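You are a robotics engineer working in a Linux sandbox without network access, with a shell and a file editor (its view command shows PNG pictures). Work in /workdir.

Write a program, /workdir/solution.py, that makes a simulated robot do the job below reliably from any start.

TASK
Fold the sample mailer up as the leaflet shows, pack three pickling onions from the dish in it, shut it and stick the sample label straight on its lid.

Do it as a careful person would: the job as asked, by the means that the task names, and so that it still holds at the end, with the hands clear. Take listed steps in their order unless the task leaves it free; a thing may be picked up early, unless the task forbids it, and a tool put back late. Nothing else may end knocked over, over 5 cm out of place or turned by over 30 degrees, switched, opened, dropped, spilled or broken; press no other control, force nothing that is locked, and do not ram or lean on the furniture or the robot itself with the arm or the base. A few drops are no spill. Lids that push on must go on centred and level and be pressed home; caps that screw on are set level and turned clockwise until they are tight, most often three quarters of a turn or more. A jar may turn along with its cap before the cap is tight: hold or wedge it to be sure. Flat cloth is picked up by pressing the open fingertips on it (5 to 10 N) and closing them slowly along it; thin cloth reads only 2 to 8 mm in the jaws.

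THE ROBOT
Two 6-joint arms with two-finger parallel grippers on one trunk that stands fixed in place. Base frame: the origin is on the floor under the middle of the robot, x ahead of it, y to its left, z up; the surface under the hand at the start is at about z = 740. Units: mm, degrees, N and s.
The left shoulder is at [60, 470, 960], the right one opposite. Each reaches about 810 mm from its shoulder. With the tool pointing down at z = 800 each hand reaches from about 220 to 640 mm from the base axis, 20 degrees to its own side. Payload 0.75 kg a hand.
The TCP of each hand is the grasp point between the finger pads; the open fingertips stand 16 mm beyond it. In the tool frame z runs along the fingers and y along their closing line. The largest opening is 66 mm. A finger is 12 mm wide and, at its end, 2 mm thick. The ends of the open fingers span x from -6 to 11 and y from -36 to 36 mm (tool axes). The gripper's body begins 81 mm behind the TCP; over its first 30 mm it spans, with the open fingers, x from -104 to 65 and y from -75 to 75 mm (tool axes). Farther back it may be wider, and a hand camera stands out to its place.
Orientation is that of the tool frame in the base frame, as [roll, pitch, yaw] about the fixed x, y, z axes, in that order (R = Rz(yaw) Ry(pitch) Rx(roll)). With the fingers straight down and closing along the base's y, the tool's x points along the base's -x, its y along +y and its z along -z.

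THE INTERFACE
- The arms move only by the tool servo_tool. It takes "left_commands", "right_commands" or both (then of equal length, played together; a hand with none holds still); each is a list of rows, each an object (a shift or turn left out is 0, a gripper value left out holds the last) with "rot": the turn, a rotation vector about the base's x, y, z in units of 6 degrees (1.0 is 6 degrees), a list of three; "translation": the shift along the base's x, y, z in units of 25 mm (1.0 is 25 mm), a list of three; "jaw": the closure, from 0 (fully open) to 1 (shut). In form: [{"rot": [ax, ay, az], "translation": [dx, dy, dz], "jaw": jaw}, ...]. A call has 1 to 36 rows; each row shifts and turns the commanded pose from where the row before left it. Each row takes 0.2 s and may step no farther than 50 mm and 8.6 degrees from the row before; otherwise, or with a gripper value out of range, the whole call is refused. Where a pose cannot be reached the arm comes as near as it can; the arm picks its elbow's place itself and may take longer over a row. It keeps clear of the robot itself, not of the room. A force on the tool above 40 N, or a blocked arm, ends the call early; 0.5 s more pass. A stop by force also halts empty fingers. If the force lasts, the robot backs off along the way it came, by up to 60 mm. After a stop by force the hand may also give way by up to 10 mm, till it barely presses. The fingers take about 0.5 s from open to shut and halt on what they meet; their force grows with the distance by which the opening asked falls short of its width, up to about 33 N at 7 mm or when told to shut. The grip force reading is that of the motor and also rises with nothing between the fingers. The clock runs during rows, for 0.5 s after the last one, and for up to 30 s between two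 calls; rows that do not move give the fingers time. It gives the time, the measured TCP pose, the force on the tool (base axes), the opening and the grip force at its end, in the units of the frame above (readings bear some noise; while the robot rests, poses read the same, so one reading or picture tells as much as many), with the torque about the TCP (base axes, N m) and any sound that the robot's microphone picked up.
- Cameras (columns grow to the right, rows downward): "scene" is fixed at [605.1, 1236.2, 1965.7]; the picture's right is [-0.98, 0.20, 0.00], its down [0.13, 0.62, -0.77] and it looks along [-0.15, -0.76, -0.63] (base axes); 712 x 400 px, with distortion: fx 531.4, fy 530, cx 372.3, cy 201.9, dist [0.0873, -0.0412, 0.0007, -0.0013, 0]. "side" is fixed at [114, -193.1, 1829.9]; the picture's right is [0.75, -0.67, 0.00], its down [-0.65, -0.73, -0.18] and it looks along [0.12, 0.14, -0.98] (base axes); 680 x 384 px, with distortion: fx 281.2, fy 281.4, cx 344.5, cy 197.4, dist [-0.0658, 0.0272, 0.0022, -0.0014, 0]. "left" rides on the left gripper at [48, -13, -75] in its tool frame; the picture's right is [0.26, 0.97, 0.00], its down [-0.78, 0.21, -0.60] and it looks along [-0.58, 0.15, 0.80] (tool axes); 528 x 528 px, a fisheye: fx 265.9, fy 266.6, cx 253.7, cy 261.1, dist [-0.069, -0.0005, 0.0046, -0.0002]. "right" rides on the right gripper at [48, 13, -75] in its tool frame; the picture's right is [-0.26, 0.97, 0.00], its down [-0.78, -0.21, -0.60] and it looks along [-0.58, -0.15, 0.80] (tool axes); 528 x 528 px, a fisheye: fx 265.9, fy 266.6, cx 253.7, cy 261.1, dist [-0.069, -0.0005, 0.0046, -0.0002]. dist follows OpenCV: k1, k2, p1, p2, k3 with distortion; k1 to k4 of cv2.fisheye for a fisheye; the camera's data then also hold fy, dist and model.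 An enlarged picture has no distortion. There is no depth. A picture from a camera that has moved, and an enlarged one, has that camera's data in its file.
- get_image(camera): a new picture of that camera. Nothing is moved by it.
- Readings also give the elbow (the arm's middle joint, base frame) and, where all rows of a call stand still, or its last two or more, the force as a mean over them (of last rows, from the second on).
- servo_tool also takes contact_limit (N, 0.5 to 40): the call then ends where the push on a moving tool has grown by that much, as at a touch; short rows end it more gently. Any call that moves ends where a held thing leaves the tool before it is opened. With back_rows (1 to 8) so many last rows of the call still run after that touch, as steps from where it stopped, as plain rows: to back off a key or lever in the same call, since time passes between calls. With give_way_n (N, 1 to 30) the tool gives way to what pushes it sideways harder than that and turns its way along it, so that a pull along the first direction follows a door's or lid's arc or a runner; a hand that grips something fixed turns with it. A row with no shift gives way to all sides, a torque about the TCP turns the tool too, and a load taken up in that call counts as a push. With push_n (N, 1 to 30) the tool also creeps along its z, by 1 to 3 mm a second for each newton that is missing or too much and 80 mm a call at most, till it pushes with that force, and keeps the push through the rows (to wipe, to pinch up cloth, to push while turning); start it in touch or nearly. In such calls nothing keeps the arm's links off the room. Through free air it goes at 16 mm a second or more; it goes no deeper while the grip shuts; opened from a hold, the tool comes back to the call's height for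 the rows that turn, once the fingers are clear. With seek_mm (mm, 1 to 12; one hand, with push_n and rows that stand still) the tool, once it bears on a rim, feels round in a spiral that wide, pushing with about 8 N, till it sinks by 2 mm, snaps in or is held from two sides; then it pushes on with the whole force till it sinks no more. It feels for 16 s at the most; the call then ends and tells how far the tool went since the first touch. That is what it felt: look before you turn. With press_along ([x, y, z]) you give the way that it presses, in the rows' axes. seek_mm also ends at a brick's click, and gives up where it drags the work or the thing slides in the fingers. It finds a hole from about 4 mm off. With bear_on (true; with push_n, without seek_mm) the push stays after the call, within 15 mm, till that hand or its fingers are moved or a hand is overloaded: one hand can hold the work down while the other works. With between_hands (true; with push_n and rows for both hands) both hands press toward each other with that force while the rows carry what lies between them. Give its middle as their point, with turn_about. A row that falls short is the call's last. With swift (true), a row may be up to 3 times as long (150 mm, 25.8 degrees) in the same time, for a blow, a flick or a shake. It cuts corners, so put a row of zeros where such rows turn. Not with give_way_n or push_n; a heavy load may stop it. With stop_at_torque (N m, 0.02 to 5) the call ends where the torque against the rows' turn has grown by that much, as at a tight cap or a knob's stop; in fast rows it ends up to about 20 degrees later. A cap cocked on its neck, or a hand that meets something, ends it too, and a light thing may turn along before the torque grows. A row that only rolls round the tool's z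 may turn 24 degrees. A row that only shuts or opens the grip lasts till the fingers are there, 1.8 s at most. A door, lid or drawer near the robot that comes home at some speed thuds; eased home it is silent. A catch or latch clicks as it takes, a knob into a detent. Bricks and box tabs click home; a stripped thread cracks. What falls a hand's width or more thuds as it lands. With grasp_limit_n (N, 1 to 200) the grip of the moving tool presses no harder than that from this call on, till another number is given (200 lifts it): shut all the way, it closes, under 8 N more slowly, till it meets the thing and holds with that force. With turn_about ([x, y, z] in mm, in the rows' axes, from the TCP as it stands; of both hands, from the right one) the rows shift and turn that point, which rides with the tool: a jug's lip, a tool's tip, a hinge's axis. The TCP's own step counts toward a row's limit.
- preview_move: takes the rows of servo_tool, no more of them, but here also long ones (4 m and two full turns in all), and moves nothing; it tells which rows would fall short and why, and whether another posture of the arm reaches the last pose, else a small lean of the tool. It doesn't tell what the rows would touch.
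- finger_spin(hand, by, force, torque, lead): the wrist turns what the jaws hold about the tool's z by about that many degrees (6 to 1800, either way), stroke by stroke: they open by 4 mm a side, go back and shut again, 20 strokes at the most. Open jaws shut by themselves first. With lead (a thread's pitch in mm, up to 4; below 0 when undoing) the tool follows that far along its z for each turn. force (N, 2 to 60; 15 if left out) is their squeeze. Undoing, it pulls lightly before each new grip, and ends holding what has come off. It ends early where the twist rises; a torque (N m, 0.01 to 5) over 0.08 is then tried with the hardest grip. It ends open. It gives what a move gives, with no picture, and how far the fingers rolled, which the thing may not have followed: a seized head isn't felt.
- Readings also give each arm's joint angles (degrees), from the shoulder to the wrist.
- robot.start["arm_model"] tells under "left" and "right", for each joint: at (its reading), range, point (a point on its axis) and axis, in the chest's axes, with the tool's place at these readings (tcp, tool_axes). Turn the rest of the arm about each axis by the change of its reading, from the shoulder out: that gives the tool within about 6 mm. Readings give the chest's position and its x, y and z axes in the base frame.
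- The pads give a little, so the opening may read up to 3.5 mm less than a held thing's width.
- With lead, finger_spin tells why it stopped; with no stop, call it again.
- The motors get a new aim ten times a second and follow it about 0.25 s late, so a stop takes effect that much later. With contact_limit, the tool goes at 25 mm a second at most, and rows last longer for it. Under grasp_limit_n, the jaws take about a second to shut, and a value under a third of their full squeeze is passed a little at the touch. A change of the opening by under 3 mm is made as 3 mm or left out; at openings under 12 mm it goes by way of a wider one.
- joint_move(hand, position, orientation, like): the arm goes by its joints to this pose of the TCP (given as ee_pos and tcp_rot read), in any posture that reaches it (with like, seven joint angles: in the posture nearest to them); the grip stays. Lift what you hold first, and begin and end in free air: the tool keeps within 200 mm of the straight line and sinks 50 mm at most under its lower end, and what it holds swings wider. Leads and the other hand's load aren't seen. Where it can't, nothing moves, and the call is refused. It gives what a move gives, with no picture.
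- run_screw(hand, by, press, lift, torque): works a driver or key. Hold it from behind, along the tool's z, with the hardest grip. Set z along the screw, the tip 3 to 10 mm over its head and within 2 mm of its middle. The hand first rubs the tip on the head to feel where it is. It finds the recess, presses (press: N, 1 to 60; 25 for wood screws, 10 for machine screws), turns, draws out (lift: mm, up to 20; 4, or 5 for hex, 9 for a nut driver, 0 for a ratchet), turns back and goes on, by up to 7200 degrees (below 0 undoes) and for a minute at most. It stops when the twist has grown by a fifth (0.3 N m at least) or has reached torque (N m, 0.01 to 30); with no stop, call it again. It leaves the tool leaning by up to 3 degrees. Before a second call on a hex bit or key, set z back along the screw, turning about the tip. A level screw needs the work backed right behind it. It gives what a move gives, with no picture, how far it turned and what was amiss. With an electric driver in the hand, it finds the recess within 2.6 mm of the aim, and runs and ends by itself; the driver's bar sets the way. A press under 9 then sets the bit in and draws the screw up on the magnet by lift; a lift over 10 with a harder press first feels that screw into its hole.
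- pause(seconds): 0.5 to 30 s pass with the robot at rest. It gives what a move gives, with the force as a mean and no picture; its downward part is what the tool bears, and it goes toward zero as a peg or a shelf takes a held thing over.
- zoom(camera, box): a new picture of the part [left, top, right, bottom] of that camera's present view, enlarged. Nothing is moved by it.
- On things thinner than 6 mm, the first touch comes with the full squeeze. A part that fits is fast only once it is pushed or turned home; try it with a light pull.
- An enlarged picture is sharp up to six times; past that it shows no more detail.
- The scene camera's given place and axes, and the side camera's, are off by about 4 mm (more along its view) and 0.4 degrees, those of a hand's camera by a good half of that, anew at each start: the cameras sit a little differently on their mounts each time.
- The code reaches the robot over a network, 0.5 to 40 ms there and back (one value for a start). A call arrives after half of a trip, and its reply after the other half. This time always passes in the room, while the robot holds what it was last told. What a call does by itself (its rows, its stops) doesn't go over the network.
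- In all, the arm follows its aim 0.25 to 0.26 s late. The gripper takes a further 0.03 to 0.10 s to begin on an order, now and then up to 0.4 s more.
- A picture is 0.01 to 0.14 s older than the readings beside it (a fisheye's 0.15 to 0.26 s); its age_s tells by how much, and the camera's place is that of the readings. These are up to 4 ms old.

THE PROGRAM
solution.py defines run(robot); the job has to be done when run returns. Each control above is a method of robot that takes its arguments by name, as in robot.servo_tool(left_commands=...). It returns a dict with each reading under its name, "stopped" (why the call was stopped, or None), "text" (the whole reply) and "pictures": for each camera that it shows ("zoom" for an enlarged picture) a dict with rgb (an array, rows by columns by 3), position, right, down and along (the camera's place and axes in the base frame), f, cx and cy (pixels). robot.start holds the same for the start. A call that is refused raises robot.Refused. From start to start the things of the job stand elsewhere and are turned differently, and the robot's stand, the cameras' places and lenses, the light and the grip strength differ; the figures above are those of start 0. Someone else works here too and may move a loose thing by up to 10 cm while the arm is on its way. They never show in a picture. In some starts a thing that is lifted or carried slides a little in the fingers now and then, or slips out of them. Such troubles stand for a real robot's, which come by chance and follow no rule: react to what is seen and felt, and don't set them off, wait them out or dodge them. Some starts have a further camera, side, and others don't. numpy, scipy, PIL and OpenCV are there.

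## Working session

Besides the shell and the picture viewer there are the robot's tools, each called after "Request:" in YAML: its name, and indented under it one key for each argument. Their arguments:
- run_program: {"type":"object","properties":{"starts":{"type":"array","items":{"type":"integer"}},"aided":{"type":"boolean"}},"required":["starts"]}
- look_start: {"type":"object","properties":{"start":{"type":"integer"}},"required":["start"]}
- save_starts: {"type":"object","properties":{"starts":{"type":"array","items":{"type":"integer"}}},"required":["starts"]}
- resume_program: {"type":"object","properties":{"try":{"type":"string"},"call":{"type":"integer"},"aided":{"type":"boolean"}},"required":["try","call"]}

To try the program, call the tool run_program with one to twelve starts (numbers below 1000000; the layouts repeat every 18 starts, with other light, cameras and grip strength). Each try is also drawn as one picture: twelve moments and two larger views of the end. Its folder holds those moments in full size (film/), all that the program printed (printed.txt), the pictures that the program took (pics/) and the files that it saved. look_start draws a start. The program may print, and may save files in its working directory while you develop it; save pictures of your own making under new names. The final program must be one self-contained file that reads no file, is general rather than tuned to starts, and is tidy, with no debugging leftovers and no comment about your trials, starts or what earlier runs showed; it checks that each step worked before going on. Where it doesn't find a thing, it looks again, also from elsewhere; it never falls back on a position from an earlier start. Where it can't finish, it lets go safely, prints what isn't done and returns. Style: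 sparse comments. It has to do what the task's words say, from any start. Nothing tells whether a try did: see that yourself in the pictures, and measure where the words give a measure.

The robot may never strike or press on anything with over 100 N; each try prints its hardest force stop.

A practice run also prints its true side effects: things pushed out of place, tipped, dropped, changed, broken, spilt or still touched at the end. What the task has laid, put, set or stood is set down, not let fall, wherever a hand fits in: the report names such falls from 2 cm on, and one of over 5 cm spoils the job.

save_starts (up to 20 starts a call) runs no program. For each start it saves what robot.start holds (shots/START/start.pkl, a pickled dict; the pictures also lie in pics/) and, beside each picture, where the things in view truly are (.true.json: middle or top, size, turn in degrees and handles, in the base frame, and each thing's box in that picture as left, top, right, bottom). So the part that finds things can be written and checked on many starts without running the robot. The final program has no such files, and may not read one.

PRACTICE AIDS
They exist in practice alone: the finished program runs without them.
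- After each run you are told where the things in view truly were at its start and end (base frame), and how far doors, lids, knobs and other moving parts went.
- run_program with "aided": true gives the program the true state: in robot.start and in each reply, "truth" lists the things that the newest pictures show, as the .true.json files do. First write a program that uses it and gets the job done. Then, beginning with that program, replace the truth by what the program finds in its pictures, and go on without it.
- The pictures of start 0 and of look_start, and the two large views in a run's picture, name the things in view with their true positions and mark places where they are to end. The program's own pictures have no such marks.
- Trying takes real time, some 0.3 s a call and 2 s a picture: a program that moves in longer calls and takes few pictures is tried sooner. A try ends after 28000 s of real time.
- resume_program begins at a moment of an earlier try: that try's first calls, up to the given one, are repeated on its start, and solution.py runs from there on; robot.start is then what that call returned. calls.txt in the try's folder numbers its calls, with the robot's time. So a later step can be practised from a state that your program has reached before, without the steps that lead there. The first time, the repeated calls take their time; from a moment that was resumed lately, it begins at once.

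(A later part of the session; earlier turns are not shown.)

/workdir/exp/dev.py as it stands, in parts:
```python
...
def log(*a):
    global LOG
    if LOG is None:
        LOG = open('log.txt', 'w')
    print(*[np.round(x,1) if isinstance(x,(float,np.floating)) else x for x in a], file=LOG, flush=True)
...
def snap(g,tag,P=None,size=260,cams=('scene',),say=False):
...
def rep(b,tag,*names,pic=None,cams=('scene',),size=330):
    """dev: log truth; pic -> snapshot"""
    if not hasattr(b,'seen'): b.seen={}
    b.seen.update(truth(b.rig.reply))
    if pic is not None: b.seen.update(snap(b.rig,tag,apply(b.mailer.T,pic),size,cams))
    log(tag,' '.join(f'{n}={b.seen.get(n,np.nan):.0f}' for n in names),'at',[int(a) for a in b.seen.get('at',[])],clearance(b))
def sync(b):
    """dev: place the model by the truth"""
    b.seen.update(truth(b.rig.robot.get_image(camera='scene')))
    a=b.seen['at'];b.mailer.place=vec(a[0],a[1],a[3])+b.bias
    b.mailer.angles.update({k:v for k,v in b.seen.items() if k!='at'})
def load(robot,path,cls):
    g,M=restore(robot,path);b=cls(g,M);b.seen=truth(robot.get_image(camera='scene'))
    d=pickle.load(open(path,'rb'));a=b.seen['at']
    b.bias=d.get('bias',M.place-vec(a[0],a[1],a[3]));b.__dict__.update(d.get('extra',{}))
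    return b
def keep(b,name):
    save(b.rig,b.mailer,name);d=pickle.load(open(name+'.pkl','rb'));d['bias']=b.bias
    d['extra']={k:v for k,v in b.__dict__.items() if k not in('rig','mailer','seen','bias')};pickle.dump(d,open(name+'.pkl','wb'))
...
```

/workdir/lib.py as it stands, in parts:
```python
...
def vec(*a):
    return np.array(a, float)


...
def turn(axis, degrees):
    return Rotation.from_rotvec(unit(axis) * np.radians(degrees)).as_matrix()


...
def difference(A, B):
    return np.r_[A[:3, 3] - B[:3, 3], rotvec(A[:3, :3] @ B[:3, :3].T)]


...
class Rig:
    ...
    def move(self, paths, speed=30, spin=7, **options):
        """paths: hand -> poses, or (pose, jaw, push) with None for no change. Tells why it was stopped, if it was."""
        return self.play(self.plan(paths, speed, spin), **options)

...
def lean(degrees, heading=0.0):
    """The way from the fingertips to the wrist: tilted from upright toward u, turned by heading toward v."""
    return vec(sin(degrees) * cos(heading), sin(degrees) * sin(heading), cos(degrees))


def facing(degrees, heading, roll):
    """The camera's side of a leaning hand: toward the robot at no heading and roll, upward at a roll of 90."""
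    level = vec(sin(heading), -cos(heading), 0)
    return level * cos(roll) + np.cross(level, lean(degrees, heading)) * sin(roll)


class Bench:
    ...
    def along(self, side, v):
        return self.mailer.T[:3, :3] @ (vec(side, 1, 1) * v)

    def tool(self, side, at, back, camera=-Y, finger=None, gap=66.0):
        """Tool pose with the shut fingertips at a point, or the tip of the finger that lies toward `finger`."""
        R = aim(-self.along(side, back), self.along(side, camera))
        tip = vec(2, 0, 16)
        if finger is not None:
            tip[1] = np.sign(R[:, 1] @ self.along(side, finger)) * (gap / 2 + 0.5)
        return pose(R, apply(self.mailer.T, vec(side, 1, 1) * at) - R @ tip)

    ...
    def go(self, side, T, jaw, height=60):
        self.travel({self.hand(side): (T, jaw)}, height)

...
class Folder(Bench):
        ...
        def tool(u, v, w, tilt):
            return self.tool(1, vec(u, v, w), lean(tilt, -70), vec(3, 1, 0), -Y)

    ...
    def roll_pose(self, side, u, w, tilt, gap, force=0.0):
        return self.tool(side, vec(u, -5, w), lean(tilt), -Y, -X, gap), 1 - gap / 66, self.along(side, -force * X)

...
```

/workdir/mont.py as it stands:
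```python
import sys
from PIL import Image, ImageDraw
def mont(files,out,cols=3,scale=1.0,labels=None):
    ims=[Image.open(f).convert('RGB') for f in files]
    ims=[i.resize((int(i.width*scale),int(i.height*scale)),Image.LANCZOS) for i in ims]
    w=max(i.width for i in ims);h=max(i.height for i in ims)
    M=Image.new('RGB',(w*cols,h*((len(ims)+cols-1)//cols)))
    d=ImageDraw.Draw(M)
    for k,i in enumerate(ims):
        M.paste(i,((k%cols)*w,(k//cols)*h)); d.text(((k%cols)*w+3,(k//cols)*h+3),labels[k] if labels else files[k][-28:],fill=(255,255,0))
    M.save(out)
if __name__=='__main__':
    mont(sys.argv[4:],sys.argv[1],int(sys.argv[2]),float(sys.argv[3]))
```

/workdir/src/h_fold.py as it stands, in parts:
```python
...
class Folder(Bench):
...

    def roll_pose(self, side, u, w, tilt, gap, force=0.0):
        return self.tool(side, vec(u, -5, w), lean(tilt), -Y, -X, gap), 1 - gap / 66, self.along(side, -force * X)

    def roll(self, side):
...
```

```bash
cd /workdir && cat exp/e15.py exp/e14.py exp/e8.py && cat last.sh mk.sh && ls runs | tail -5 && ls runs/058_start7 runs/058_start7/snap
```

```text
def run(robot):
    b=load(robot,'/workdir/runs/047_start7/s7.pkl',Folder);g=b.rig;L,R=g.hands;L.local[2]=0;b.bias=vec(2,0,0);sync(b)
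    b.roll(-1);b.lift_off(1);b.rise([R],100);sync(b);keep(b,'s8')
    if b.seen.get("outerL",90)<70: return
    N=('outerL','topL','innerL','front','back','frontearR','backearR')
    def at(u,w,gap,f=0,t=62):
        return b.tool(1,vec(u,0,w),lean(t),facing(t,0,-90)),1-gap/66,-f*Z
    b.go(1,at(95,88,66)[0],0,100);rep(b,'over',*N,pic=(60,0,40),size=260,cams=('right',))
    for k,p in enumerate(((95,68,66,4),(95,66,66,14),(90,64,52,14),(88,62,38,14),(88,60,26,14))):
        g.move({R:[at(*p)]*2},speed=4);rep(b,f'p{k}',*N,pic=(60,0,40),size=260,cams=('side','right') if k in(1,3,4) else ('side',));log(difference(R.T,R.aimed))
    keep(b,'s9')

def run(robot):
    b=load(robot,'/workdir/runs/045_start7/s9.pkl',Folder);g=b.rig;L,R=g.hands
    side=-1;hand=L;S='L'
    N=('outerL','topL','innerL','front','back','frontearL','backearL')
    def at(u,w,tilt,gap,fu=0,fw=0,v=-5):
        return b.tool(side,vec(u,v,w),lean(tilt,0),-Y,-X,gap),1-gap/66,b.along(side,vec(fu,0,fw))
    b.lift_off(1);b.park(1)
    for k,p in enumerate(((68,30,6,34),(76,26,4,26),(83,24,2,18),(89,22,0,11),(92,22,0,4))):
        g.move({hand:[at(*p)]*2},speed=4,spin=4,grasp_limit_n=20);rep(b,f'p{k}',*N,pic=(-70,0,40),size=160)
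        log(hand.width,g.reply['left_grasp_force'],g.reply['text'][-200:] if 'click' in g.reply['text'] else '')
    keep(b,'s10')
    g.move({hand:[at(80,22,0,30)]*2,},speed=4);g.fly({hand:[at(80,130,0,30)]});rep(b,'end',*N,pic=(-70,0,40),size=160)
    snap(g,'h',cams=('left',));snap(g,'h',b.mailer.T[:3,3],cams=('side',) if 'side' in g.views else ())

def run(robot):
    b=load(robot,'/workdir/runs/018_start7/s0.pkl',Bench);g=b.rig;L,R=g.hands
    b.drag(vec(295,-30,-90),(112,88));sync(b);rep(b,'drag')
    b.travel({R:(b.tool(1,vec(150,60,70),lean(10)),0)})
    b.hold(-1,(30,180),lean(35),force=14)
    b.scoop(1,(87.3,187),(1,0),55.2,30,4.5);rep(b,'scoop','wingR','lid')
    b.lift_off(-1);sync(b)
    b.hold(-1,(51,-12),lean(46,-15),facing(46,-15,12));rep(b,'hold')
    keep(b,'s2')
    def T(a,r,u,roll,tilt=58,yaw=0):
        return b.tool(1,vec(u,56.5+r*cos(a)+2*sin(a),1.5+r*sin(a)-2*cos(a)),lean(tilt,yaw),vec(0,-cos(roll),-sin(roll)),vec(0,sin(roll),-cos(roll)))
    b.travel({R:(T(3,130,160,0),0)});rep(b,'before','wingR')
    g.move({R:[T(1.5,130,150,0),T(1.5,130,130,0),T(4,130,110,0)]},speed=6);rep(b,'under','wingR','lid','back')
    for k in ((12,128,95,10),(25,125,82,25),(45,120,75,45,58,5),(70,115,70,70,58,10),(98,110,70,90,58,12)):
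        g.move({R:[T(*k)]},speed=6,spin=4);rep(b,f'a{k[0]}','wingR','backearR','lid','back',pic=(50,100,60) if k[0] in (25,98) else None)
    g.wait(3)
    g.move({R:[T(70,115,70,70,58,10),T(45,125,70,50,58,5)]},speed=8);rep(b,'back','lid','back')
    b.lift_off(-1);rep(b,'off','lid','back');sync(b)
    b.hold(-1,(165,20),lean(30));rep(b,'hold','back')
    keep(b,'s3')
    for k in ((70,110,70,70,58,10),(95,96,70,90,58,12),(120,84,70,100,58,12),(140,76,70,100,58,12)):
        g.move({R:[T(*k)]},speed=6,spin=4);rep(b,f'a{k[0]}','wingR','backearR','lid','back',pic=(50,0,60) if k[0] in (140,) else None)
    g.wait(10)
    g.move({R:[T(120,84,70,100,58,12),T(95,92,70,90,58,12),T(75,100,70,80,58,10)]},speed=8);g.move({R:[T(70,110,170,80,58,10)]},speed=12);rep(b,'rest','wingR','backearR','lid','back',pic=(50,50,60))
    b.lift_off(-1);sync(b);keep(b,'s4')
#!/bin/bash
cd /workdir; d=${D:-$(ls -dt runs/*/ | head -1)}; echo $d; cat $d/log.txt | grep -v "${V:-^zzz}" | cut -c1-${W:-220} | tail -${N:-60}; tail -2 $d/printed.txt
if [ -d $d/snap ]; then python3 mont.py v/a.png ${1:-3} ${2:-0.9} $d/snap/*.png; else python3 -c "from PIL import Image;Image.new('RGB',(8,8)).save('v/a.png')"; fi
grep -h '^saved' $d/log.txt | while read a n b t; do echo "$n -> call $(grep " $t s " $d/calls.txt | tail -1)"; done
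#!/bin/bash
cd /workdir; cat src/*.py "$@" > solution.py; cat src/*.py > lib.py; python3 -c "import ast;ast.parse(open('solution.py').read())"
054_start7
055_start7
056_start7
057_start7
058_start7
runs/058_start7:
calls.txt
film
film.png
log.txt
pics
printed.txt
s8.pkl
s9.pkl
snap
solution.py

runs/058_start7/snap:
001_swept_scene.png
002_rest_scene.png
003_rolled_scene.png
004_over_right.png
005_p0_side.png
006_p1_side.png
007_p1_right.png
008_p2_side.png
009_p3_side.png
010_p3_right.png
011_p4_side.png
012_p4_right.png
```

View /workdir/start0/pics/000_scene.png

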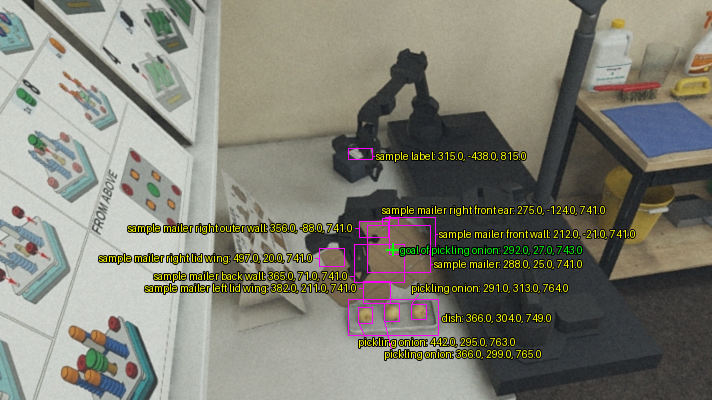

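```bash
cd /workdir && D=runs/058_start7; python3 mont.py v/a.png 3 0.9 $D/snap/003* $D/snap/004* $D/snap/005* $D/snap/007* $D/snap/011* $D/snap/012*; cat $D/log.txt | cut -c1-170 | tail -22; cat mont.py; cat dry.py | head -60
```

```text
   touch left [ 7.4  0.2 -0.3 -0.2 -0.2] xy [-3.4 -1. ] [-3.2  5.3 18.3]
    edge err [-3.8 -2.3 -0.3] w 65.9 g 1.6 [412, -28, 741, -82, 0] 
    seat err [-1.1 -2.3  0.8] w 54.8 g 4.5 [413, -29, 741, -82, 0] 
    top 49 True err [-5.4 -1.5 -4.1] w 49.2 g 3.4 [413, -30, 741, -82, 0] innerL=14 topL=14
    top err [-3.2 -1.4 -1.3] w 48.8 g 2.2 [413, -30, 741, -83, 0] innerL=48 topL=14
rest outerL=0 topL=1 innerL=19 at [413, -30, 741, -83, 0] 
swept outerL=77 topL=3 innerL=20 at [413, -30, 741, -83, 0] 
rest outerL=77 topL=3 innerL=20 at [413, -30, 741, -83, 0] 
rolled outerL=90 topL=14 innerL=109 front=71 back=66 at [413, -30, 741, -83, 0] 
saved s8 t 434.9
over outerL=88 topL=12 innerL=111 front=70 back=66 frontearR=58 backearR=67 at [409, -30, 741, -85, 0] 
p0 outerL=88 topL=12 innerL=111 front=70 back=66 frontearR=58 backearR=67 at [409, -30, 741, -85, 0] 
[-0.8 -0.5  0.8 -0.1 -1.2  0.4]
p1 outerL=88 topL=12 innerL=111 front=70 back=66 frontearR=57 backearR=64 at [409, -30, 742, -85, 0] 
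[-1.  -3.3  0.9  0.2 -3.   1.9]
p2 outerL=88 topL=11 innerL=109 front=70 back=66 frontearR=54 backearR=55 at [413, -24, 742, -86, 0] 
[ 0.1 -8.2 -1.7 -0.2 -2.5  1.8]
p3 outerL=88 topL=11 innerL=109 front=70 back=66 frontearR=58 backearR=56 at [414, -24, 742, -86, 0] 
[ 0.9 -9.2 -2.1 -0.5 -1.8  1.4]
p4 outerL=88 topL=11 innerL=109 front=70 back=66 frontearR=58 backearR=59 at [414, -23, 742, -86, 0] 
[-1.  -6.2 -3.5 -0.6 -1.1  1.4]
saved s9 t 448.7
import sys
from PIL import Image, ImageDraw
def mont(files,out,cols=3,scale=1.0,labels=None):
    ims=[Image.open(f).convert('RGB') for f in files]
    ims=[i.resize((int(i.width*scale),int(i.height*scale)),Image.LANCZOS) for i in ims]
    w=max(i.width for i in ims);h=max(i.height for i in ims)
    M=Image.new('RGB',(w*cols,h*((len(ims)+cols-1)//cols)))
    d=ImageDraw.Draw(M)
    for k,i in enumerate(ims):
        M.paste(i,((k%cols)*w,(k//cols)*h)); d.text(((k%cols)*w+3,(k//cols)*h+3),labels[k] if labels else files[k][-28:],fill=(255,255,0))
    M.save(out)
if __name__=='__main__':
    mont(sys.argv[4:],sys.argv[1],int(sys.argv[2]),float(sys.argv[3]))
"""kinematic dry run of solution.py: catches reach errors and logs clearances"""
import sys,os,traceback,pickle,numpy as np
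sys.path.insert(0,'/workdir');import clr
os.makedirs('/tmp/dry',exist_ok=True);os.chdir('/tmp/dry')
import solution as S
S.LOG=sys.stdout;LIM=float(os.environ.get('LIM',6));B=[];LAST={}
def play(self,rows,**o):
    b=B[0];M=b.mailer;C=clr.cloud([M.angles]);C=(S.apply(M.T,C[0]),C[1]);worst={};notes=[]
    def note(k,d): worst[k]=min(worst.get(k,999),d)
    for h,p in rows.items():
        Q=np.array([h.goal]+[r[0] for r in p]);d=np.abs(np.diff(Q,axis=0)).max()
        if d>22 or np.abs(Q[:,4]).min()<14: notes.append(f'{h.name} step {d:.0f} q6 {np.abs(Q[:,4]).min():.0f}')
        if np.abs(Q[:,5]).max()>165: notes.append(f'{h.name} q7 {np.abs(Q[:,5]).max():.0f}')
    n=len(next(iter(rows.values())))
    for k in sorted(set(list(range(0,n,2))+[n-1])):
        for h,p in rows.items(): h.goal,h.jaw,h.push=p[k];h.q=h.goal.copy();h.read=h.chain(h.q)[0];h.width=66*(1-h.jaw)
        for h in self.hands:
            T=h.T;c=h.name[0]+':';A=S.apply(T,clr.body(h.width)[3]);Bd=S.apply(T,clr.body(h.width)[4])
            d,part,i=clr.dist(T,h.width,C[0],0,4)
            if part: note(c+part+'-'+C[1][i],d-1.5)
            d,part,i=clr.dist(T,h.width,C[0],4)
            if part: note(c+'fing-'+C[1][i],d-1.5)
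            note(c+'platform',np.maximum(A[:,0]-175,np.maximum(A[:,2]-850,805-A[:,2])).min());note(c+'table',Bd[:,2].min()-743)
            U=S.apply(S.inv(M.T),A);note(c+'feeder',np.maximum(290-U[:,0],U[:,2]-78).min());note(c+'onions',np.hypot(np.maximum(U[:,0]+302,0),U[:,2]-24).min()-23)
        note('hands',clr.dist(self.left.T,self.left.width,A[::2])[0]-15)
    bad=[f'{k} {d:.0f}' for k,d in worst.items() if d<min(LIM,LAST.get(k,99)-2)]+notes;LAST.clear();LAST.update(worst)
    if bad:
        st=[f for f in traceback.extract_stack() if f.filename.endswith('solution.py')]
        print('  !','>'.join(f.name for f in st[1:] if f.name not in('fly','move')),st[min(1,len(st)-1)].lineno,', '.join(bad))
S.Rig.play=play;S.Rig.wait=lambda *a:None;S.Hand.learn_lag=lambda *a:None
S.Bench.touch=lambda self,goals,force:self.rig.move({h:[T] for h,T in goals.items()})
S.snap=lambda *a,**k:{};S.truth=lambda r:{};S.sync=lambda b:None;S.keep=lambda *a:None;S.where=S.rep=lambda *a,**k:None
def load(robot,path,cls):
    g,M=S.restore(robot,path);g.reply={};b=cls(g,M);b.seen={};b.bias=0
    b.__dict__.update(pickle.load(open(path,'rb')).get('extra',{}));B.append(b);b.mailer.angles.update(eval(os.environ.get('ANG','{}')));return b
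S.load=load;S.DRY=True
try: S.run(None)
except Exception as e:
    tb=traceback.extract_tb(sys.exc_info()[2]);print('FAIL',repr(e));[print('  ',f.lineno,f.line[:110]) for f in tb[1:4]+tb[-1:]]
```

View /workdir/v/a.png

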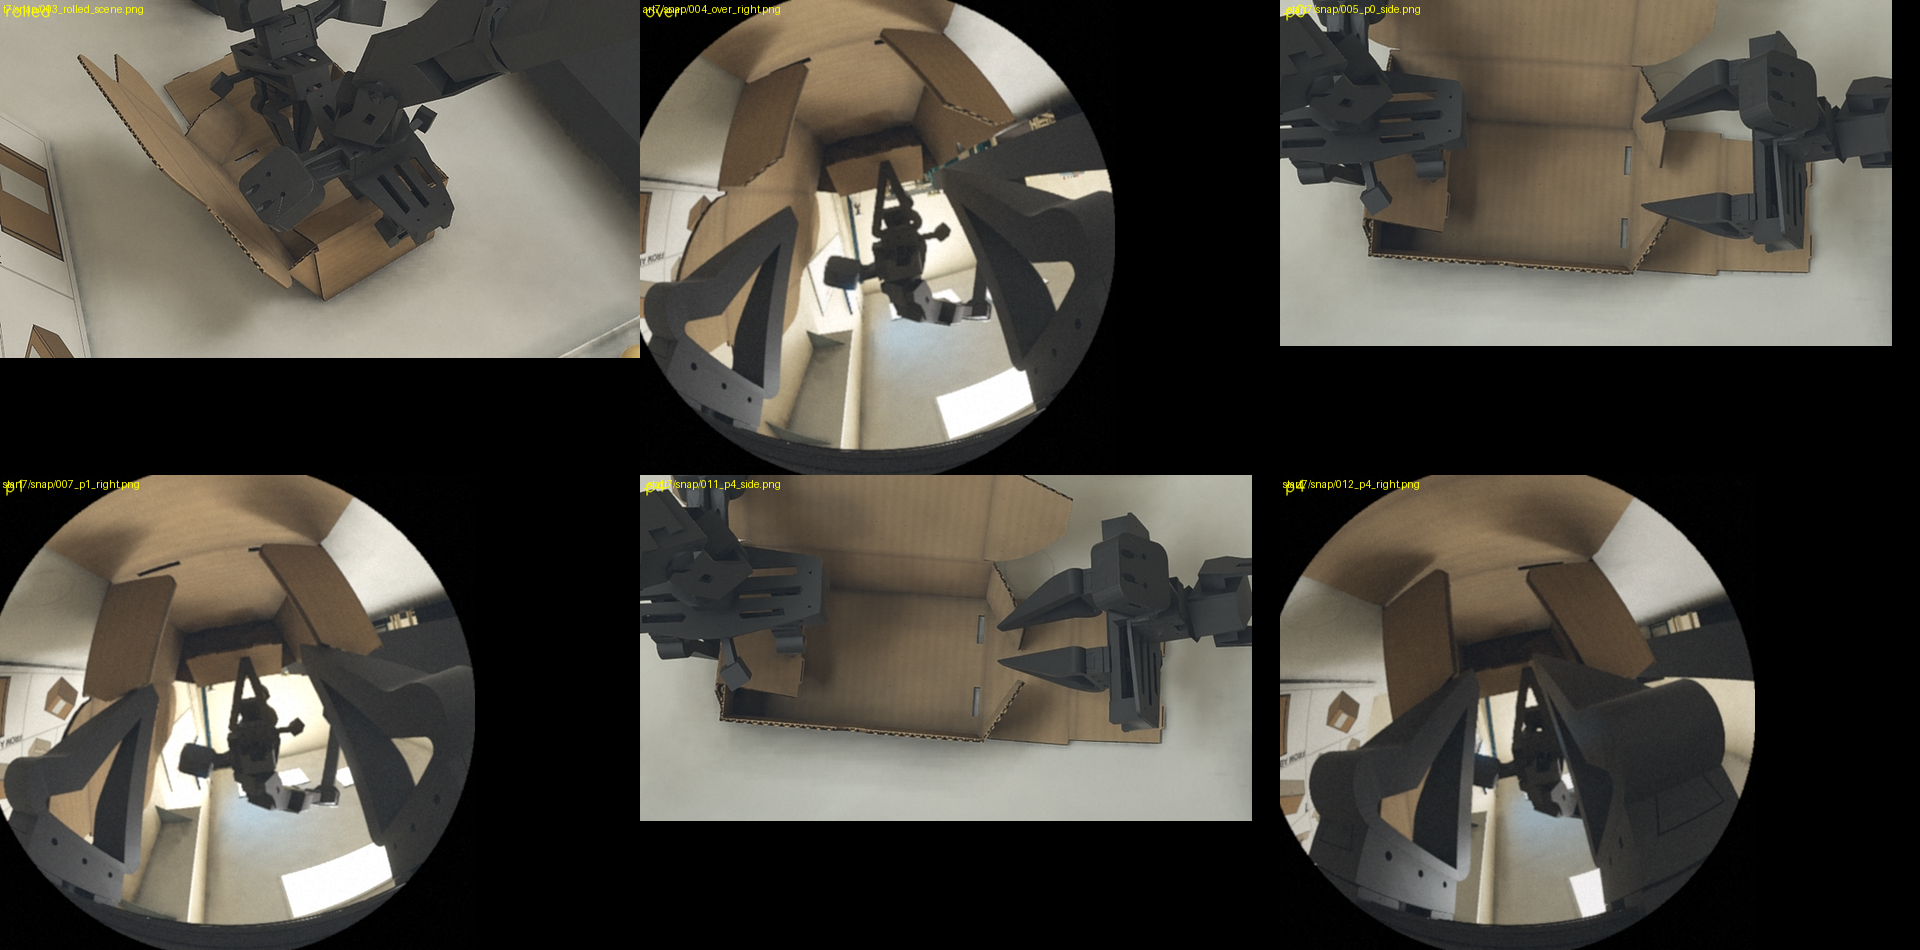

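```bash
cd /workdir
cat > exp/e17.py <<'E'

def run(robot):
    b=load(robot,'/workdir/runs/058_start7/s8.pkl',Folder);g=b.rig;L,R=g.hands;sync(b)
    N=('outerL','topL','innerL','front','back','frontearR','backearR')
    def at(u,w,gap,f=0,t=68):
        return b.tool(1,vec(u,-3,w),lean(t),facing(t,0,-90)),1-gap/66,-f*Z
    b.go(1,at(58,90,66)[0],0,100);rep(b,'over',*N)
    for k,p in enumerate(((58,70,66,4),(58,68,66,14),(54,66,48,14),(49,64,28,14),(45,62.5,10,14))):
        g.move({R:[at(*p)]*2},speed=4);rep(b,f'p{k}',*N,pic=(20,0,40) if k in(1,3,4) else None,size=240,cams=('side',));log(difference(R.T,R.aimed))
    snap(g,'h',cams=('right',))
    keep(b,'s9')
    for k,p in enumerate(((68,30,6,34),(76,26,4,26),(83,24,2,18),(89,22,0,11),(92,22,0,4))):
        g.move({L:[b.roll_pose(-1,*p)]*2},speed=4,spin=4,grasp_limit_n=20);rep(b,f'q{k}',*N,pic=(-70,0,40) if k in (2,4) else None,size=160)
        log(L.width,g.reply['left_grasp_force'],g.reply['text'][-200:] if 'click' in g.reply['text'] else '')
    keep(b,'s10')
E
./mk.sh exp/dev.py exp/e17.py; ANG="dict(back=72,front=74,outerL=88,topL=12,innerL=110)" LIM=4 python3 dry.py 2>&1 | grep '!\|FAIL' | cut -c1-200
```

```text
  ! go>travel>swing 760 r:fing-frontearR -4
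  !  666 r:fing-frontearR -1
  !  666 r:fing-backearR -2
  !  666 r:fing-frontearR -3
  !  666 r:fing-backearR 0
  !  666 l:lump-wingL 2, l:fing-innerL -1
FAIL KeyError('left_grasp_force')
```

Request:
resume_program:
  try: "058_start7"
  call: 288
  aided: true

```text
start 7: the program ran to its end; ended at 458 s after 23 calls; force stops 0; side effects: ship box left side is still touched; ship box left inner is still touched; ship box right front ear is still touched; picture: runs/059_start7/film.png
truly, at the start (base frame, mm): sample mailer middle [338.0, -23.0, 741.0], turned -60.0 degrees; pickling onion middle [272.0, 278.0, 764.0], turned -90.0 degrees; sample mailer inside top [341.0, -21.0, 743.0], turned -60.0 degrees; pickling onion middle [348.0, 272.0, 765.0], turned -90.0 degrees; pickling onion middle [424.0, 277.0, 763.0], turned -90.0 degrees; sample label middle [338.0, -425.0, 815.0], turned -69.0 degrees; sample mailer front wall middle [261.0, -67.0, 741.0], turned to 0.0 degrees (shut 90.0, open 0.0); sample mailer right outer wall middle [403.0, -136.0, 741.0], turned to -0.0 degrees (shut 90.0, open 0.0); sample mailer right front ear middle [322.0, -170.0, 741.0], turned to -0.0 degrees (shut 90.0, open 0.0); dish middle [348.0, 277.0, 749.0], turned -90.0 degrees; sample mailer right wall top middle [421.0, -167.0, 741.0], turned to 0.0 degrees (shut 90.0, open 0.0); sample mailer left back ear middle [353.0, 125.0, 741.0], turned to 0.0 degrees (shut 90.0, open 0.0); sample mailer left lid wing middle [435.0, 162.0, 741.0], turned to 0.0 degrees (shut 90.0, open 0.0); sample mailer back wall middle [415.0, 22.0, 741.0], turned to -0.0 degrees (shut 90.0, open 0.0); sample mailer right back ear middle [473.0, -83.0, 741.0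], turned to 0.0 degrees (shut 90.0, open 0.0); sample mailer right inner wall middle [439.0, -198.0, 741.0], turned to 0.0 degrees (shut 90.0, open 0.0)
truly, at the end (base frame, mm): sample mailer middle [413.0, -30.0, 741.0], turned -83.0 degrees; pickling onion middle [272.0, 278.0, 764.0], turned -90.0 degrees; sample mailer inside top [417.0, -29.0, 743.0], turned -83.0 degrees; pickling onion middle [343.0, 278.0, 765.0], turned -87.0 degrees; pickling onion middle [424.0, 276.0, 763.0], turned -90.0 degrees; sample label middle [338.0, -425.0, 815.0], turned -69.0 degrees; sample mailer left inner wall middle [404.0, 45.0, 788.0], turned to 112.7 degrees (shut 90.0, open 0.0); sample mailer left wall top middle [401.0, 67.0, 810.0], turned to 28.8 degrees (shut 90.0, open 0.0); sample mailer left outer wall middle [401.0, 68.0, 774.0], turned to 89.5 degrees (shut 90.0, open 0.0); sample mailer left front ear middle [371.0, 61.0, 772.0], turned to 89.5 degrees (shut 90.0, open 0.0); sample mailer left back ear middle [447.0, 70.0, 780.0], turned to 89.3 degrees (shut 90.0, open 0.0); sample mailer right front ear middle [394.0, -135.0, 772.0], turned to 72.5 degrees (shut 90.0, open 0.0); sample mailer right back ear middle [475.0, -130.0, 779.0], turned to 61.6 degrees (shut 90.0, open 0.0); sample mailer right outer wall middle [429.0, -160.0, 742.0], turned to 0.1 degrees (shut 90.0, open 0.0); sample mailer front wall middle [358.0, -37.0, 774.0], turned to 91.5 degrees (shut 90.0, open 0.0); sample mailer back wall middle [482.0, -21.0, 771.0], turned to 66.5 degrees (shut 90.0, open 0.0)
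truly, parts that move: sample mailer front wall turns from 90 (shut) to 0 (open) degrees: 0 at the start, 0 to 91.7 on the way, 91.5 at the end; sample mailer right outer wall turns from 90 (shut) to 0 (open) degrees: -0 at the start, -0 to 0.2 on the way, 0.1 at the end; sample mailer right front ear turns from 90 (shut) to 0 (open) degrees: -0 at the start, -0 to 72.5 on the way, 72.5 at the end; sample mailer right wall top turns from 90 (shut) to 0 (open) degrees: 0 at the start, 0 to 0.4 on the way, 0.3 at the end; sample mailer left back ear turns from 90 (shut) to 0 (open) degrees: 0 at the start, 0 to 90.5 on the way, 89.3 at the end; sample mailer left lid wing turns from 90 (shut) to 0 (open) degrees: 0 at the start, -0.4 to 0 on the way, -0.4 at the end; sample mailer back wall turns from 90 (shut) to 0 (open) degrees: -0 at the start, -0 to 70.3 on the way, 66.5 at the end; sample mailer right back ear turns from 90 (shut) to 0 (open) degrees: 0 at the start, 0 to 67.2 on the way, 61.6 at the end
```

```bash
cd /workdir && W=150 ./last.sh 3 0.75
```

```text
runs/059_start7/
over outerL=89 topL=14 innerL=110 front=67 back=66 frontearR=59 backearR=67 at [413, -31, 741, -83, 0] 
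p0 outerL=89 topL=14 innerL=110 front=67 back=66 frontearR=59 backearR=67 at [413, -31, 741, -83, 0] 
[-3.1 -1.2 -3.7 -0.4  0.5  0.3]
p1 outerL=88 topL=14 innerL=110 front=67 back=66 frontearR=57 backearR=66 at [412, -31, 741, -83, 0] 
[-3.3 -2.4 -3.4 -0.4  0.5  0.4]
p2 outerL=88 topL=12 innerL=111 front=78 back=66 frontearR=53 backearR=61 at [413, -30, 741, -83, 0] 
[ 1.6 -7.2 -3.3 -0.9  1.4 -0.5]
p3 outerL=88 topL=12 innerL=111 front=92 back=66 frontearR=52 backearR=60 at [413, -30, 741, -83, 0] 
[  6.6 -12.   -3.5  -0.8  -0.2  -0.5]
p4 outerL=88 topL=12 innerL=111 front=92 back=66 frontearR=70 backearR=62 at [413, -30, 741, -83, 0] 
[ 5.  -7.6 -3.8 -0.8  1.5 -1. ]
saved s9 t 449.2
q0 outerL=90 topL=18 innerL=119 front=92 back=66 frontearR=71 backearR=62 at [413, -30, 741, -83, 0] 
35.9 10.5 
q1 outerL=90 topL=22 innerL=116 front=92 back=66 frontearR=72 backearR=62 at [413, -30, 741, -83, 0] 
34.4 18.0 
q2 outerL=90 topL=26 innerL=114 front=92 back=66 frontearR=72 backearR=62 at [413, -30, 741, -83, 0] 
34.0 19.0 
q3 outerL=90 topL=28 innerL=113 front=92 back=66 frontearR=72 backearR=62 at [413, -30, 741, -83, 0] 
33.3 19.5 
q4 outerL=90 topL=29 innerL=113 front=92 back=66 frontearR=72 backearR=62 at [413, -30, 741, -83, 0] 
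33.3 20.0 
saved s10 t 457.5
s9 -> call 303 449.2 s zoom
s10 -> call 310 457.5 s servo_tool
```

View /workdir/v/a.png

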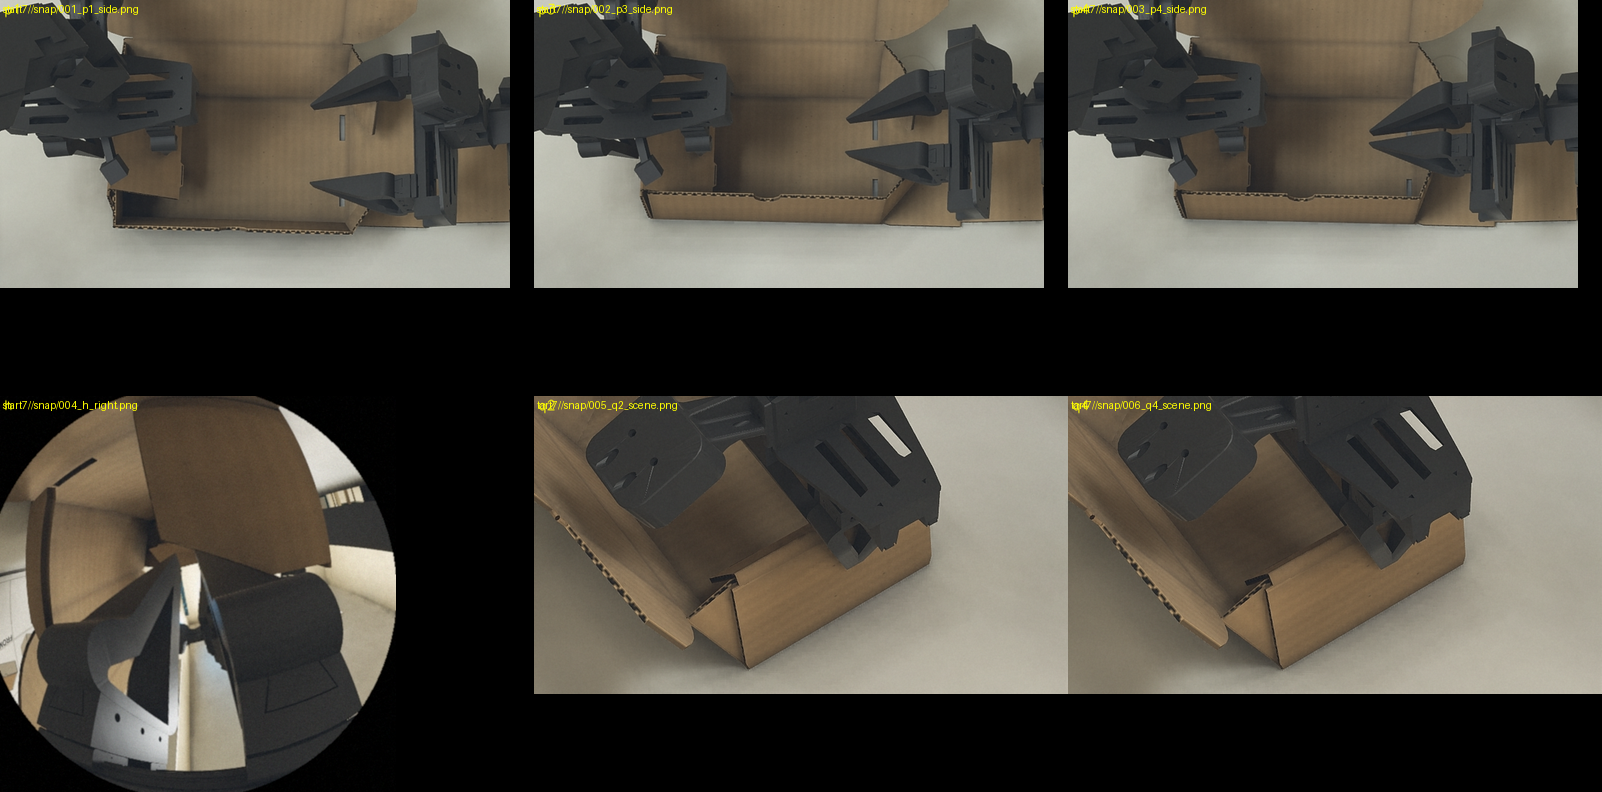

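```bash
cd /workdir
python3 - <<'E'
import re
s=open('/workdir/src/h_fold.py').read()
s=s.replace('''    def roll_pose(self, side, u, w, tilt, gap, force=0.0):
        return self.tool(side, vec(u, -5, w), lean(tilt), -Y, -X, gap), 1 - gap / 66, self.along(side, -force * X)
''','''    def roll_pose(self, side, u, w, tilt, gap, force=0.0, pitch=0.0):
        T = self.tool(side, vec(u, pitch / 3 - 5, w), turn(X, pitch) @ lean(tilt), -Y, -X, gap)
        return T, 1 - gap / 66, self.along(side, -force * X)
''')
open('/workdir/src/h_fold.py','w').write(s)
s=open('/workdir/exp/e17.py').read()
s=s.replace("    b.go(1,","    g.move({L:[b.roll_pose(-1,54,46,12,52,0,26)]},speed=6,spin=4)\n    b.go(1,").replace("b.roll_pose(-1,*p)","b.roll_pose(-1,*p,0,26)").replace("g.reply['left_grasp_force']","g.reply.get('left_grasp_force')").replace("g.reply['text'][-200:] if 'click' in g.reply['text'] else ''","'click' in g.reply.get('text','')").replace("if k in(1,3,4)","if k in(3,4)").replace("vec(u,-3,w)","vec(u,0,w)").replace(",0,100);rep",",0,110);rep")
open('/workdir/exp/e17.py','w').write(s)
E
./mk.sh exp/dev.py exp/e17.py; ANG="dict(back=90,front=90,outerL=88,topL=12,innerL=110)" LIM=6 python3 dry.py 2>&1 | grep '!\|FAIL' | cut -c1-200
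```

```text
  !  666 l:lump-lid -2, l:fing-innerL 4, r:cam-wingR 3, l:lump-tuck 5
  ! go>travel>rise 760 r:cam-tuck 5
  ! go>travel>swing 760 r:cam-wingR 1, r:fing-front 0, r:rail-wingR -12, r:fing-wingR -7
  !  666 r:rail-wingR -3
  !  666 r:rail-wingR -9
  !  666 r:rail-wingR -13, r:fing-backearR 0
  !  666 l:fing-innerL -3
```

Request:
resume_program:
  try: "058_start7"
  call: 288
  aided: true

```text
start 7: the program ran to its end; ended at 459 s after 24 calls; force stops 0; side effects: ship box left side is still touched; ship box left inner is still touched; ship box right front ear is still touched; ship box right back ear is still touched; picture: runs/060_start7/film.png
truly, at the start (base frame, mm): sample mailer middle [338.0, -23.0, 741.0], turned -60.0 degrees; pickling onion middle [272.0, 278.0, 764.0], turned -90.0 degrees; sample mailer inside top [341.0, -21.0, 743.0], turned -60.0 degrees; pickling onion middle [348.0, 272.0, 765.0], turned -90.0 degrees; pickling onion middle [424.0, 277.0, 763.0], turned -90.0 degrees; sample label middle [338.0, -425.0, 815.0], turned -69.0 degrees; sample mailer front wall middle [261.0, -67.0, 741.0], turned to 0.0 degrees (shut 90.0, open 0.0); sample mailer right outer wall middle [403.0, -136.0, 741.0], turned to -0.0 degrees (shut 90.0, open 0.0); sample mailer right front ear middle [322.0, -170.0, 741.0], turned to -0.0 degrees (shut 90.0, open 0.0); dish middle [348.0, 277.0, 749.0], turned -90.0 degrees; sample mailer right wall top middle [421.0, -167.0, 741.0], turned to 0.0 degrees (shut 90.0, open 0.0); sample mailer left back ear middle [353.0, 125.0, 741.0], turned to 0.0 degrees (shut 90.0, open 0.0); sample mailer left lid wing middle [435.0, 162.0, 741.0], turned to 0.0 degrees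 (shut 90.0, open 0.0); sample mailer back wall middle [415.0, 22.0, 741.0], turned to -0.0 degrees (shut 90.0, open 0.0); sample mailer right back ear middle [473.0, -83.0, 741.0], turned to 0.0 degrees (shut 90.0, open 0.0); sample mailer right inner wall middle [439.0, -198.0, 741.0], turned to 0.0 degrees (shut 90.0, open 0.0)
truly, at the end (base frame, mm): sample mailer middle [414.0, -28.0, 741.0], turned -83.0 degrees; pickling onion middle [272.0, 278.0, 764.0], turned -90.0 degrees; sample mailer inside top [418.0, -27.0, 743.0], turned -83.0 degrees; pickling onion middle [343.0, 278.0, 765.0], turned -87.0 degrees; pickling onion middle [424.0, 276.0, 763.0], turned -90.0 degrees; sample label middle [338.0, -425.0, 815.0], turned -69.0 degrees; sample mailer left inner wall middle [404.0, 49.0, 786.0], turned to 113.9 degrees (shut 90.0, open 0.0); sample mailer left outer wall middle [402.0, 70.0, 774.0], turned to 89.5 degrees (shut 90.0, open 0.0); sample mailer left wall top middle [402.0, 68.0, 810.0], turned to 32.6 degrees (shut 90.0, open 0.0); sample mailer left front ear middle [371.0, 63.0, 773.0], turned to 89.5 degrees (shut 90.0, open 0.0); sample mailer left back ear middle [443.0, 72.0, 779.0], turned to 89.3 degrees (shut 90.0, open 0.0); sample mailer right front ear middle [394.0, -135.0, 773.0], turned to 68.2 degrees (shut 90.0, open 0.0); sample mailer right back ear middle [470.0, -127.0, 778.0], turned to 65.9 degrees (shut 90.0, open 0.0); sample mailer right outer wall middle [430.0, -158.0, 742.0], turned to 0.3 degrees (shut 90.0, open 0.0); sample mailer front wall middle [358.0, -35.0, 774.0], turned to 90.1 degrees (shut 90.0, open 0.0); sample mailer back wall middle [479.0, -20.0, 773.0], turned to 73.4 degrees (shut 90.0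, open 0.0)
truly, parts that move: sample mailer front wall turns from 90 (shut) to 0 (open) degrees: 0 at the start, 0 to 91.7 on the way, 90.1 at the end; sample mailer right outer wall turns from 90 (shut) to 0 (open) degrees: -0 at the start, -0 to 0.3 on the way, 0.3 at the end; sample mailer right front ear turns from 90 (shut) to 0 (open) degrees: -0 at the start, -0 to 68.2 on the way, 68.2 at the end; sample mailer right wall top turns from 90 (shut) to 0 (open) degrees: 0 at the start, 0 to 0 on the way, 0 at the end; sample mailer left back ear turns from 90 (shut) to 0 (open) degrees: 0 at the start, 0 to 90.7 on the way, 89.3 at the end; sample mailer left lid wing turns from 90 (shut) to 0 (open) degrees: 0 at the start, 0 to 0 on the way, 0 at the end; sample mailer back wall turns from 90 (shut) to 0 (open) degrees: -0 at the start, -0 to 73.4 on the way, 73.4 at the end; sample mailer right back ear turns from 90 (shut) to 0 (open) degrees: 0 at the start, 0 to 67.1 on the way, 65.9 at the end
```

```bash
cd /workdir && W=150 ./last.sh 3 0.7
```

```text
runs/060_start7/
over outerL=88 topL=11 innerL=111 front=71 back=66 frontearR=66 backearR=67 at [413, -29, 741, -83, 0] 
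p0 outerL=88 topL=11 innerL=111 front=71 back=66 frontearR=66 backearR=67 at [413, -29, 741, -83, 0] 
[-3.  -0.3 -3.9 -0.5  0.4  0.5]
p1 outerL=88 topL=11 innerL=111 front=71 back=67 frontearR=65 backearR=67 at [413, -29, 742, -83, 0] 
[-2.8 -1.1 -2.3 -0.7  0.8  0.3]
p2 outerL=88 topL=11 innerL=111 front=85 back=63 frontearR=62 backearR=64 at [413, -29, 741, -83, 0] 
[ 4.  -6.  -2.4 -0.7 -0.2  0.1]
p3 outerL=88 topL=11 innerL=111 front=92 back=67 frontearR=65 backearR=65 at [413, -29, 741, -83, 0] r:rail-wingR 12
[ 4.5 -9.2 -2.9 -0.8 -0.6 -0.1]
p4 outerL=89 topL=11 innerL=111 front=90 back=72 frontearR=67 backearR=66 at [413, -28, 741, -83, 0] r:rail-wingR 2
[  3.6 -10.8  -4.9  -1.   -0.5   0.1]
saved s9 t 451.7
q0 outerL=90 topL=20 innerL=120 front=90 back=73 frontearR=68 backearR=66 at [414, -28, 741, -83, 0] r:rail-wingR 1
35.9 12.7 False
q1 outerL=90 topL=26 innerL=117 front=90 back=73 frontearR=68 backearR=66 at [414, -28, 741, -83, 0] r:rail-wingR 1
34.0 19.5 False
q2 outerL=90 topL=30 innerL=115 front=90 back=73 frontearR=68 backearR=66 at [414, -28, 741, -83, 0] r:rail-wingR 0
33.3 20.3 False
q3 outerL=90 topL=32 innerL=114 front=90 back=73 frontearR=68 backearR=66 at [414, -28, 741, -83, 0] r:rail-wingR -0
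32.6 19.6 False
q4 outerL=90 topL=33 innerL=114 front=90 back=73 frontearR=68 backearR=66 at [414, -28, 741, -83, 0] r:rail-wingR -1
32.6 19.6 False
saved s10 t 458.9
s9 -> call 304 451.7 s zoom
s10 -> call 312 458.9 s zoom
```

View /workdir/v/a.png

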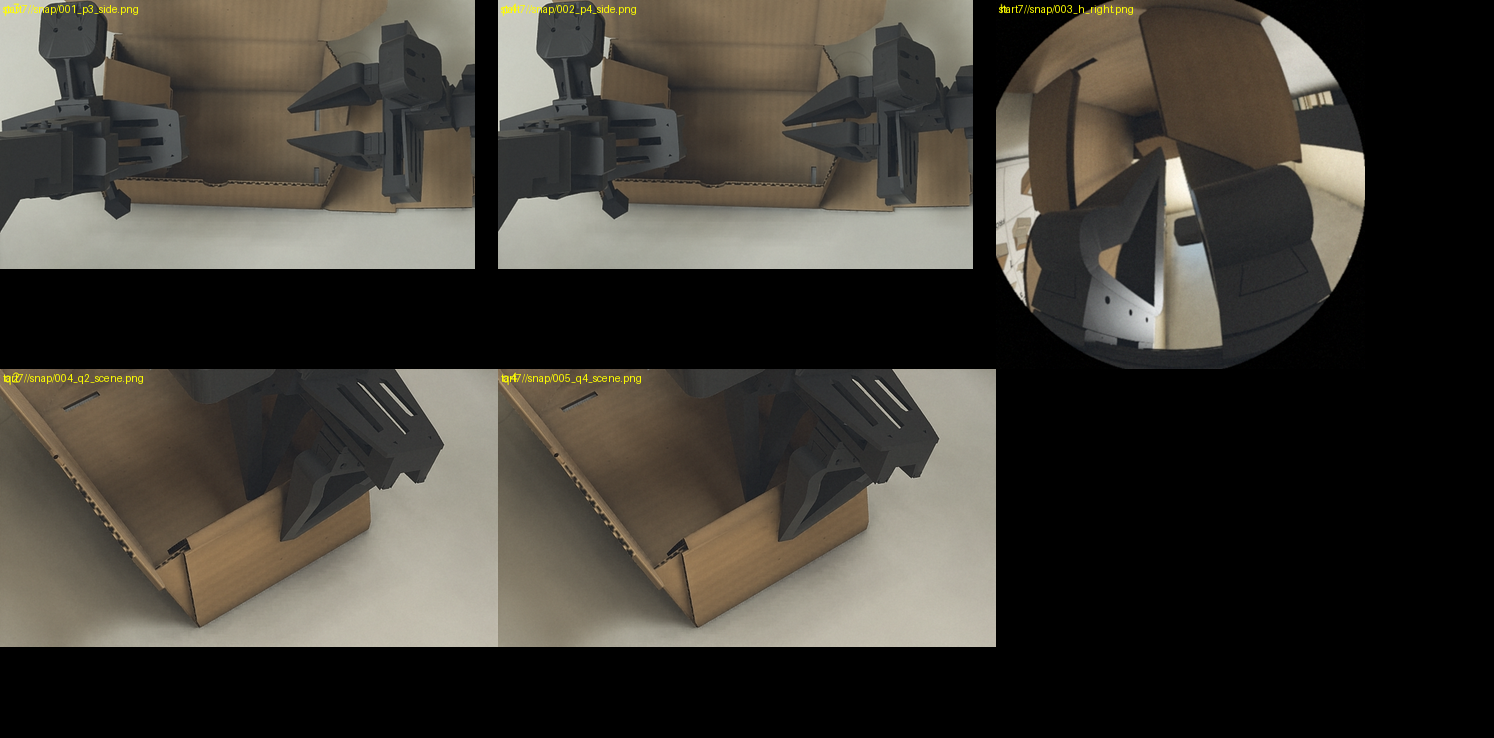

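```bash
cd /workdir && python3 - <<'E'
s=open('/workdir/exp/e17.py').read()
s=s.replace("t=68","t=76").replace("b.tool(1,vec(u,0,w),lean(t),facing(t,0,-90))","b.tool(1,vec(u,4,w),lean(t,-6),facing(t,-6,-90))").replace("at(58,90,66)","at(60,98,66)")
s=s.replace("((58,70,66,4),(58,68,66,14),(54,66,48,14),(49,64,28,14),(45,62.5,10,14))","((60,78,66,4),(60,75.5,66,14),(60,74,46,14),(60,72,26,14),(60,70,6,14))").replace(",0,110);rep",",0,120);rep").replace("    snap(g,'h',cams=('right',))\n","").replace("if k in(3,4)","if k==4").replace("if k in (2,4)","if k==4")
open('/workdir/exp/e17.py','w').write(s)
E
./mk.sh exp/dev.py exp/e17.py; ANG="dict(back=90,front=90,outerL=88,topL=12,innerL=110)" LIM=6 python3 dry.py 2>&1 | grep '!\|FAIL' | cut -c1-200
```

```text
  !  666 l:lump-lid -2, l:fing-innerL 4, r:cam-wingR 3, l:lump-tuck 5
  ! go>travel>rise 760 r:cam-tuck 5
  ! go>travel>swing 760 r:fing-tuck 4, r:fing-lid -1, r:fing-wingR -6
  !  666 r:fing-frontearR -1
  !  666 l:fing-innerL -3
```

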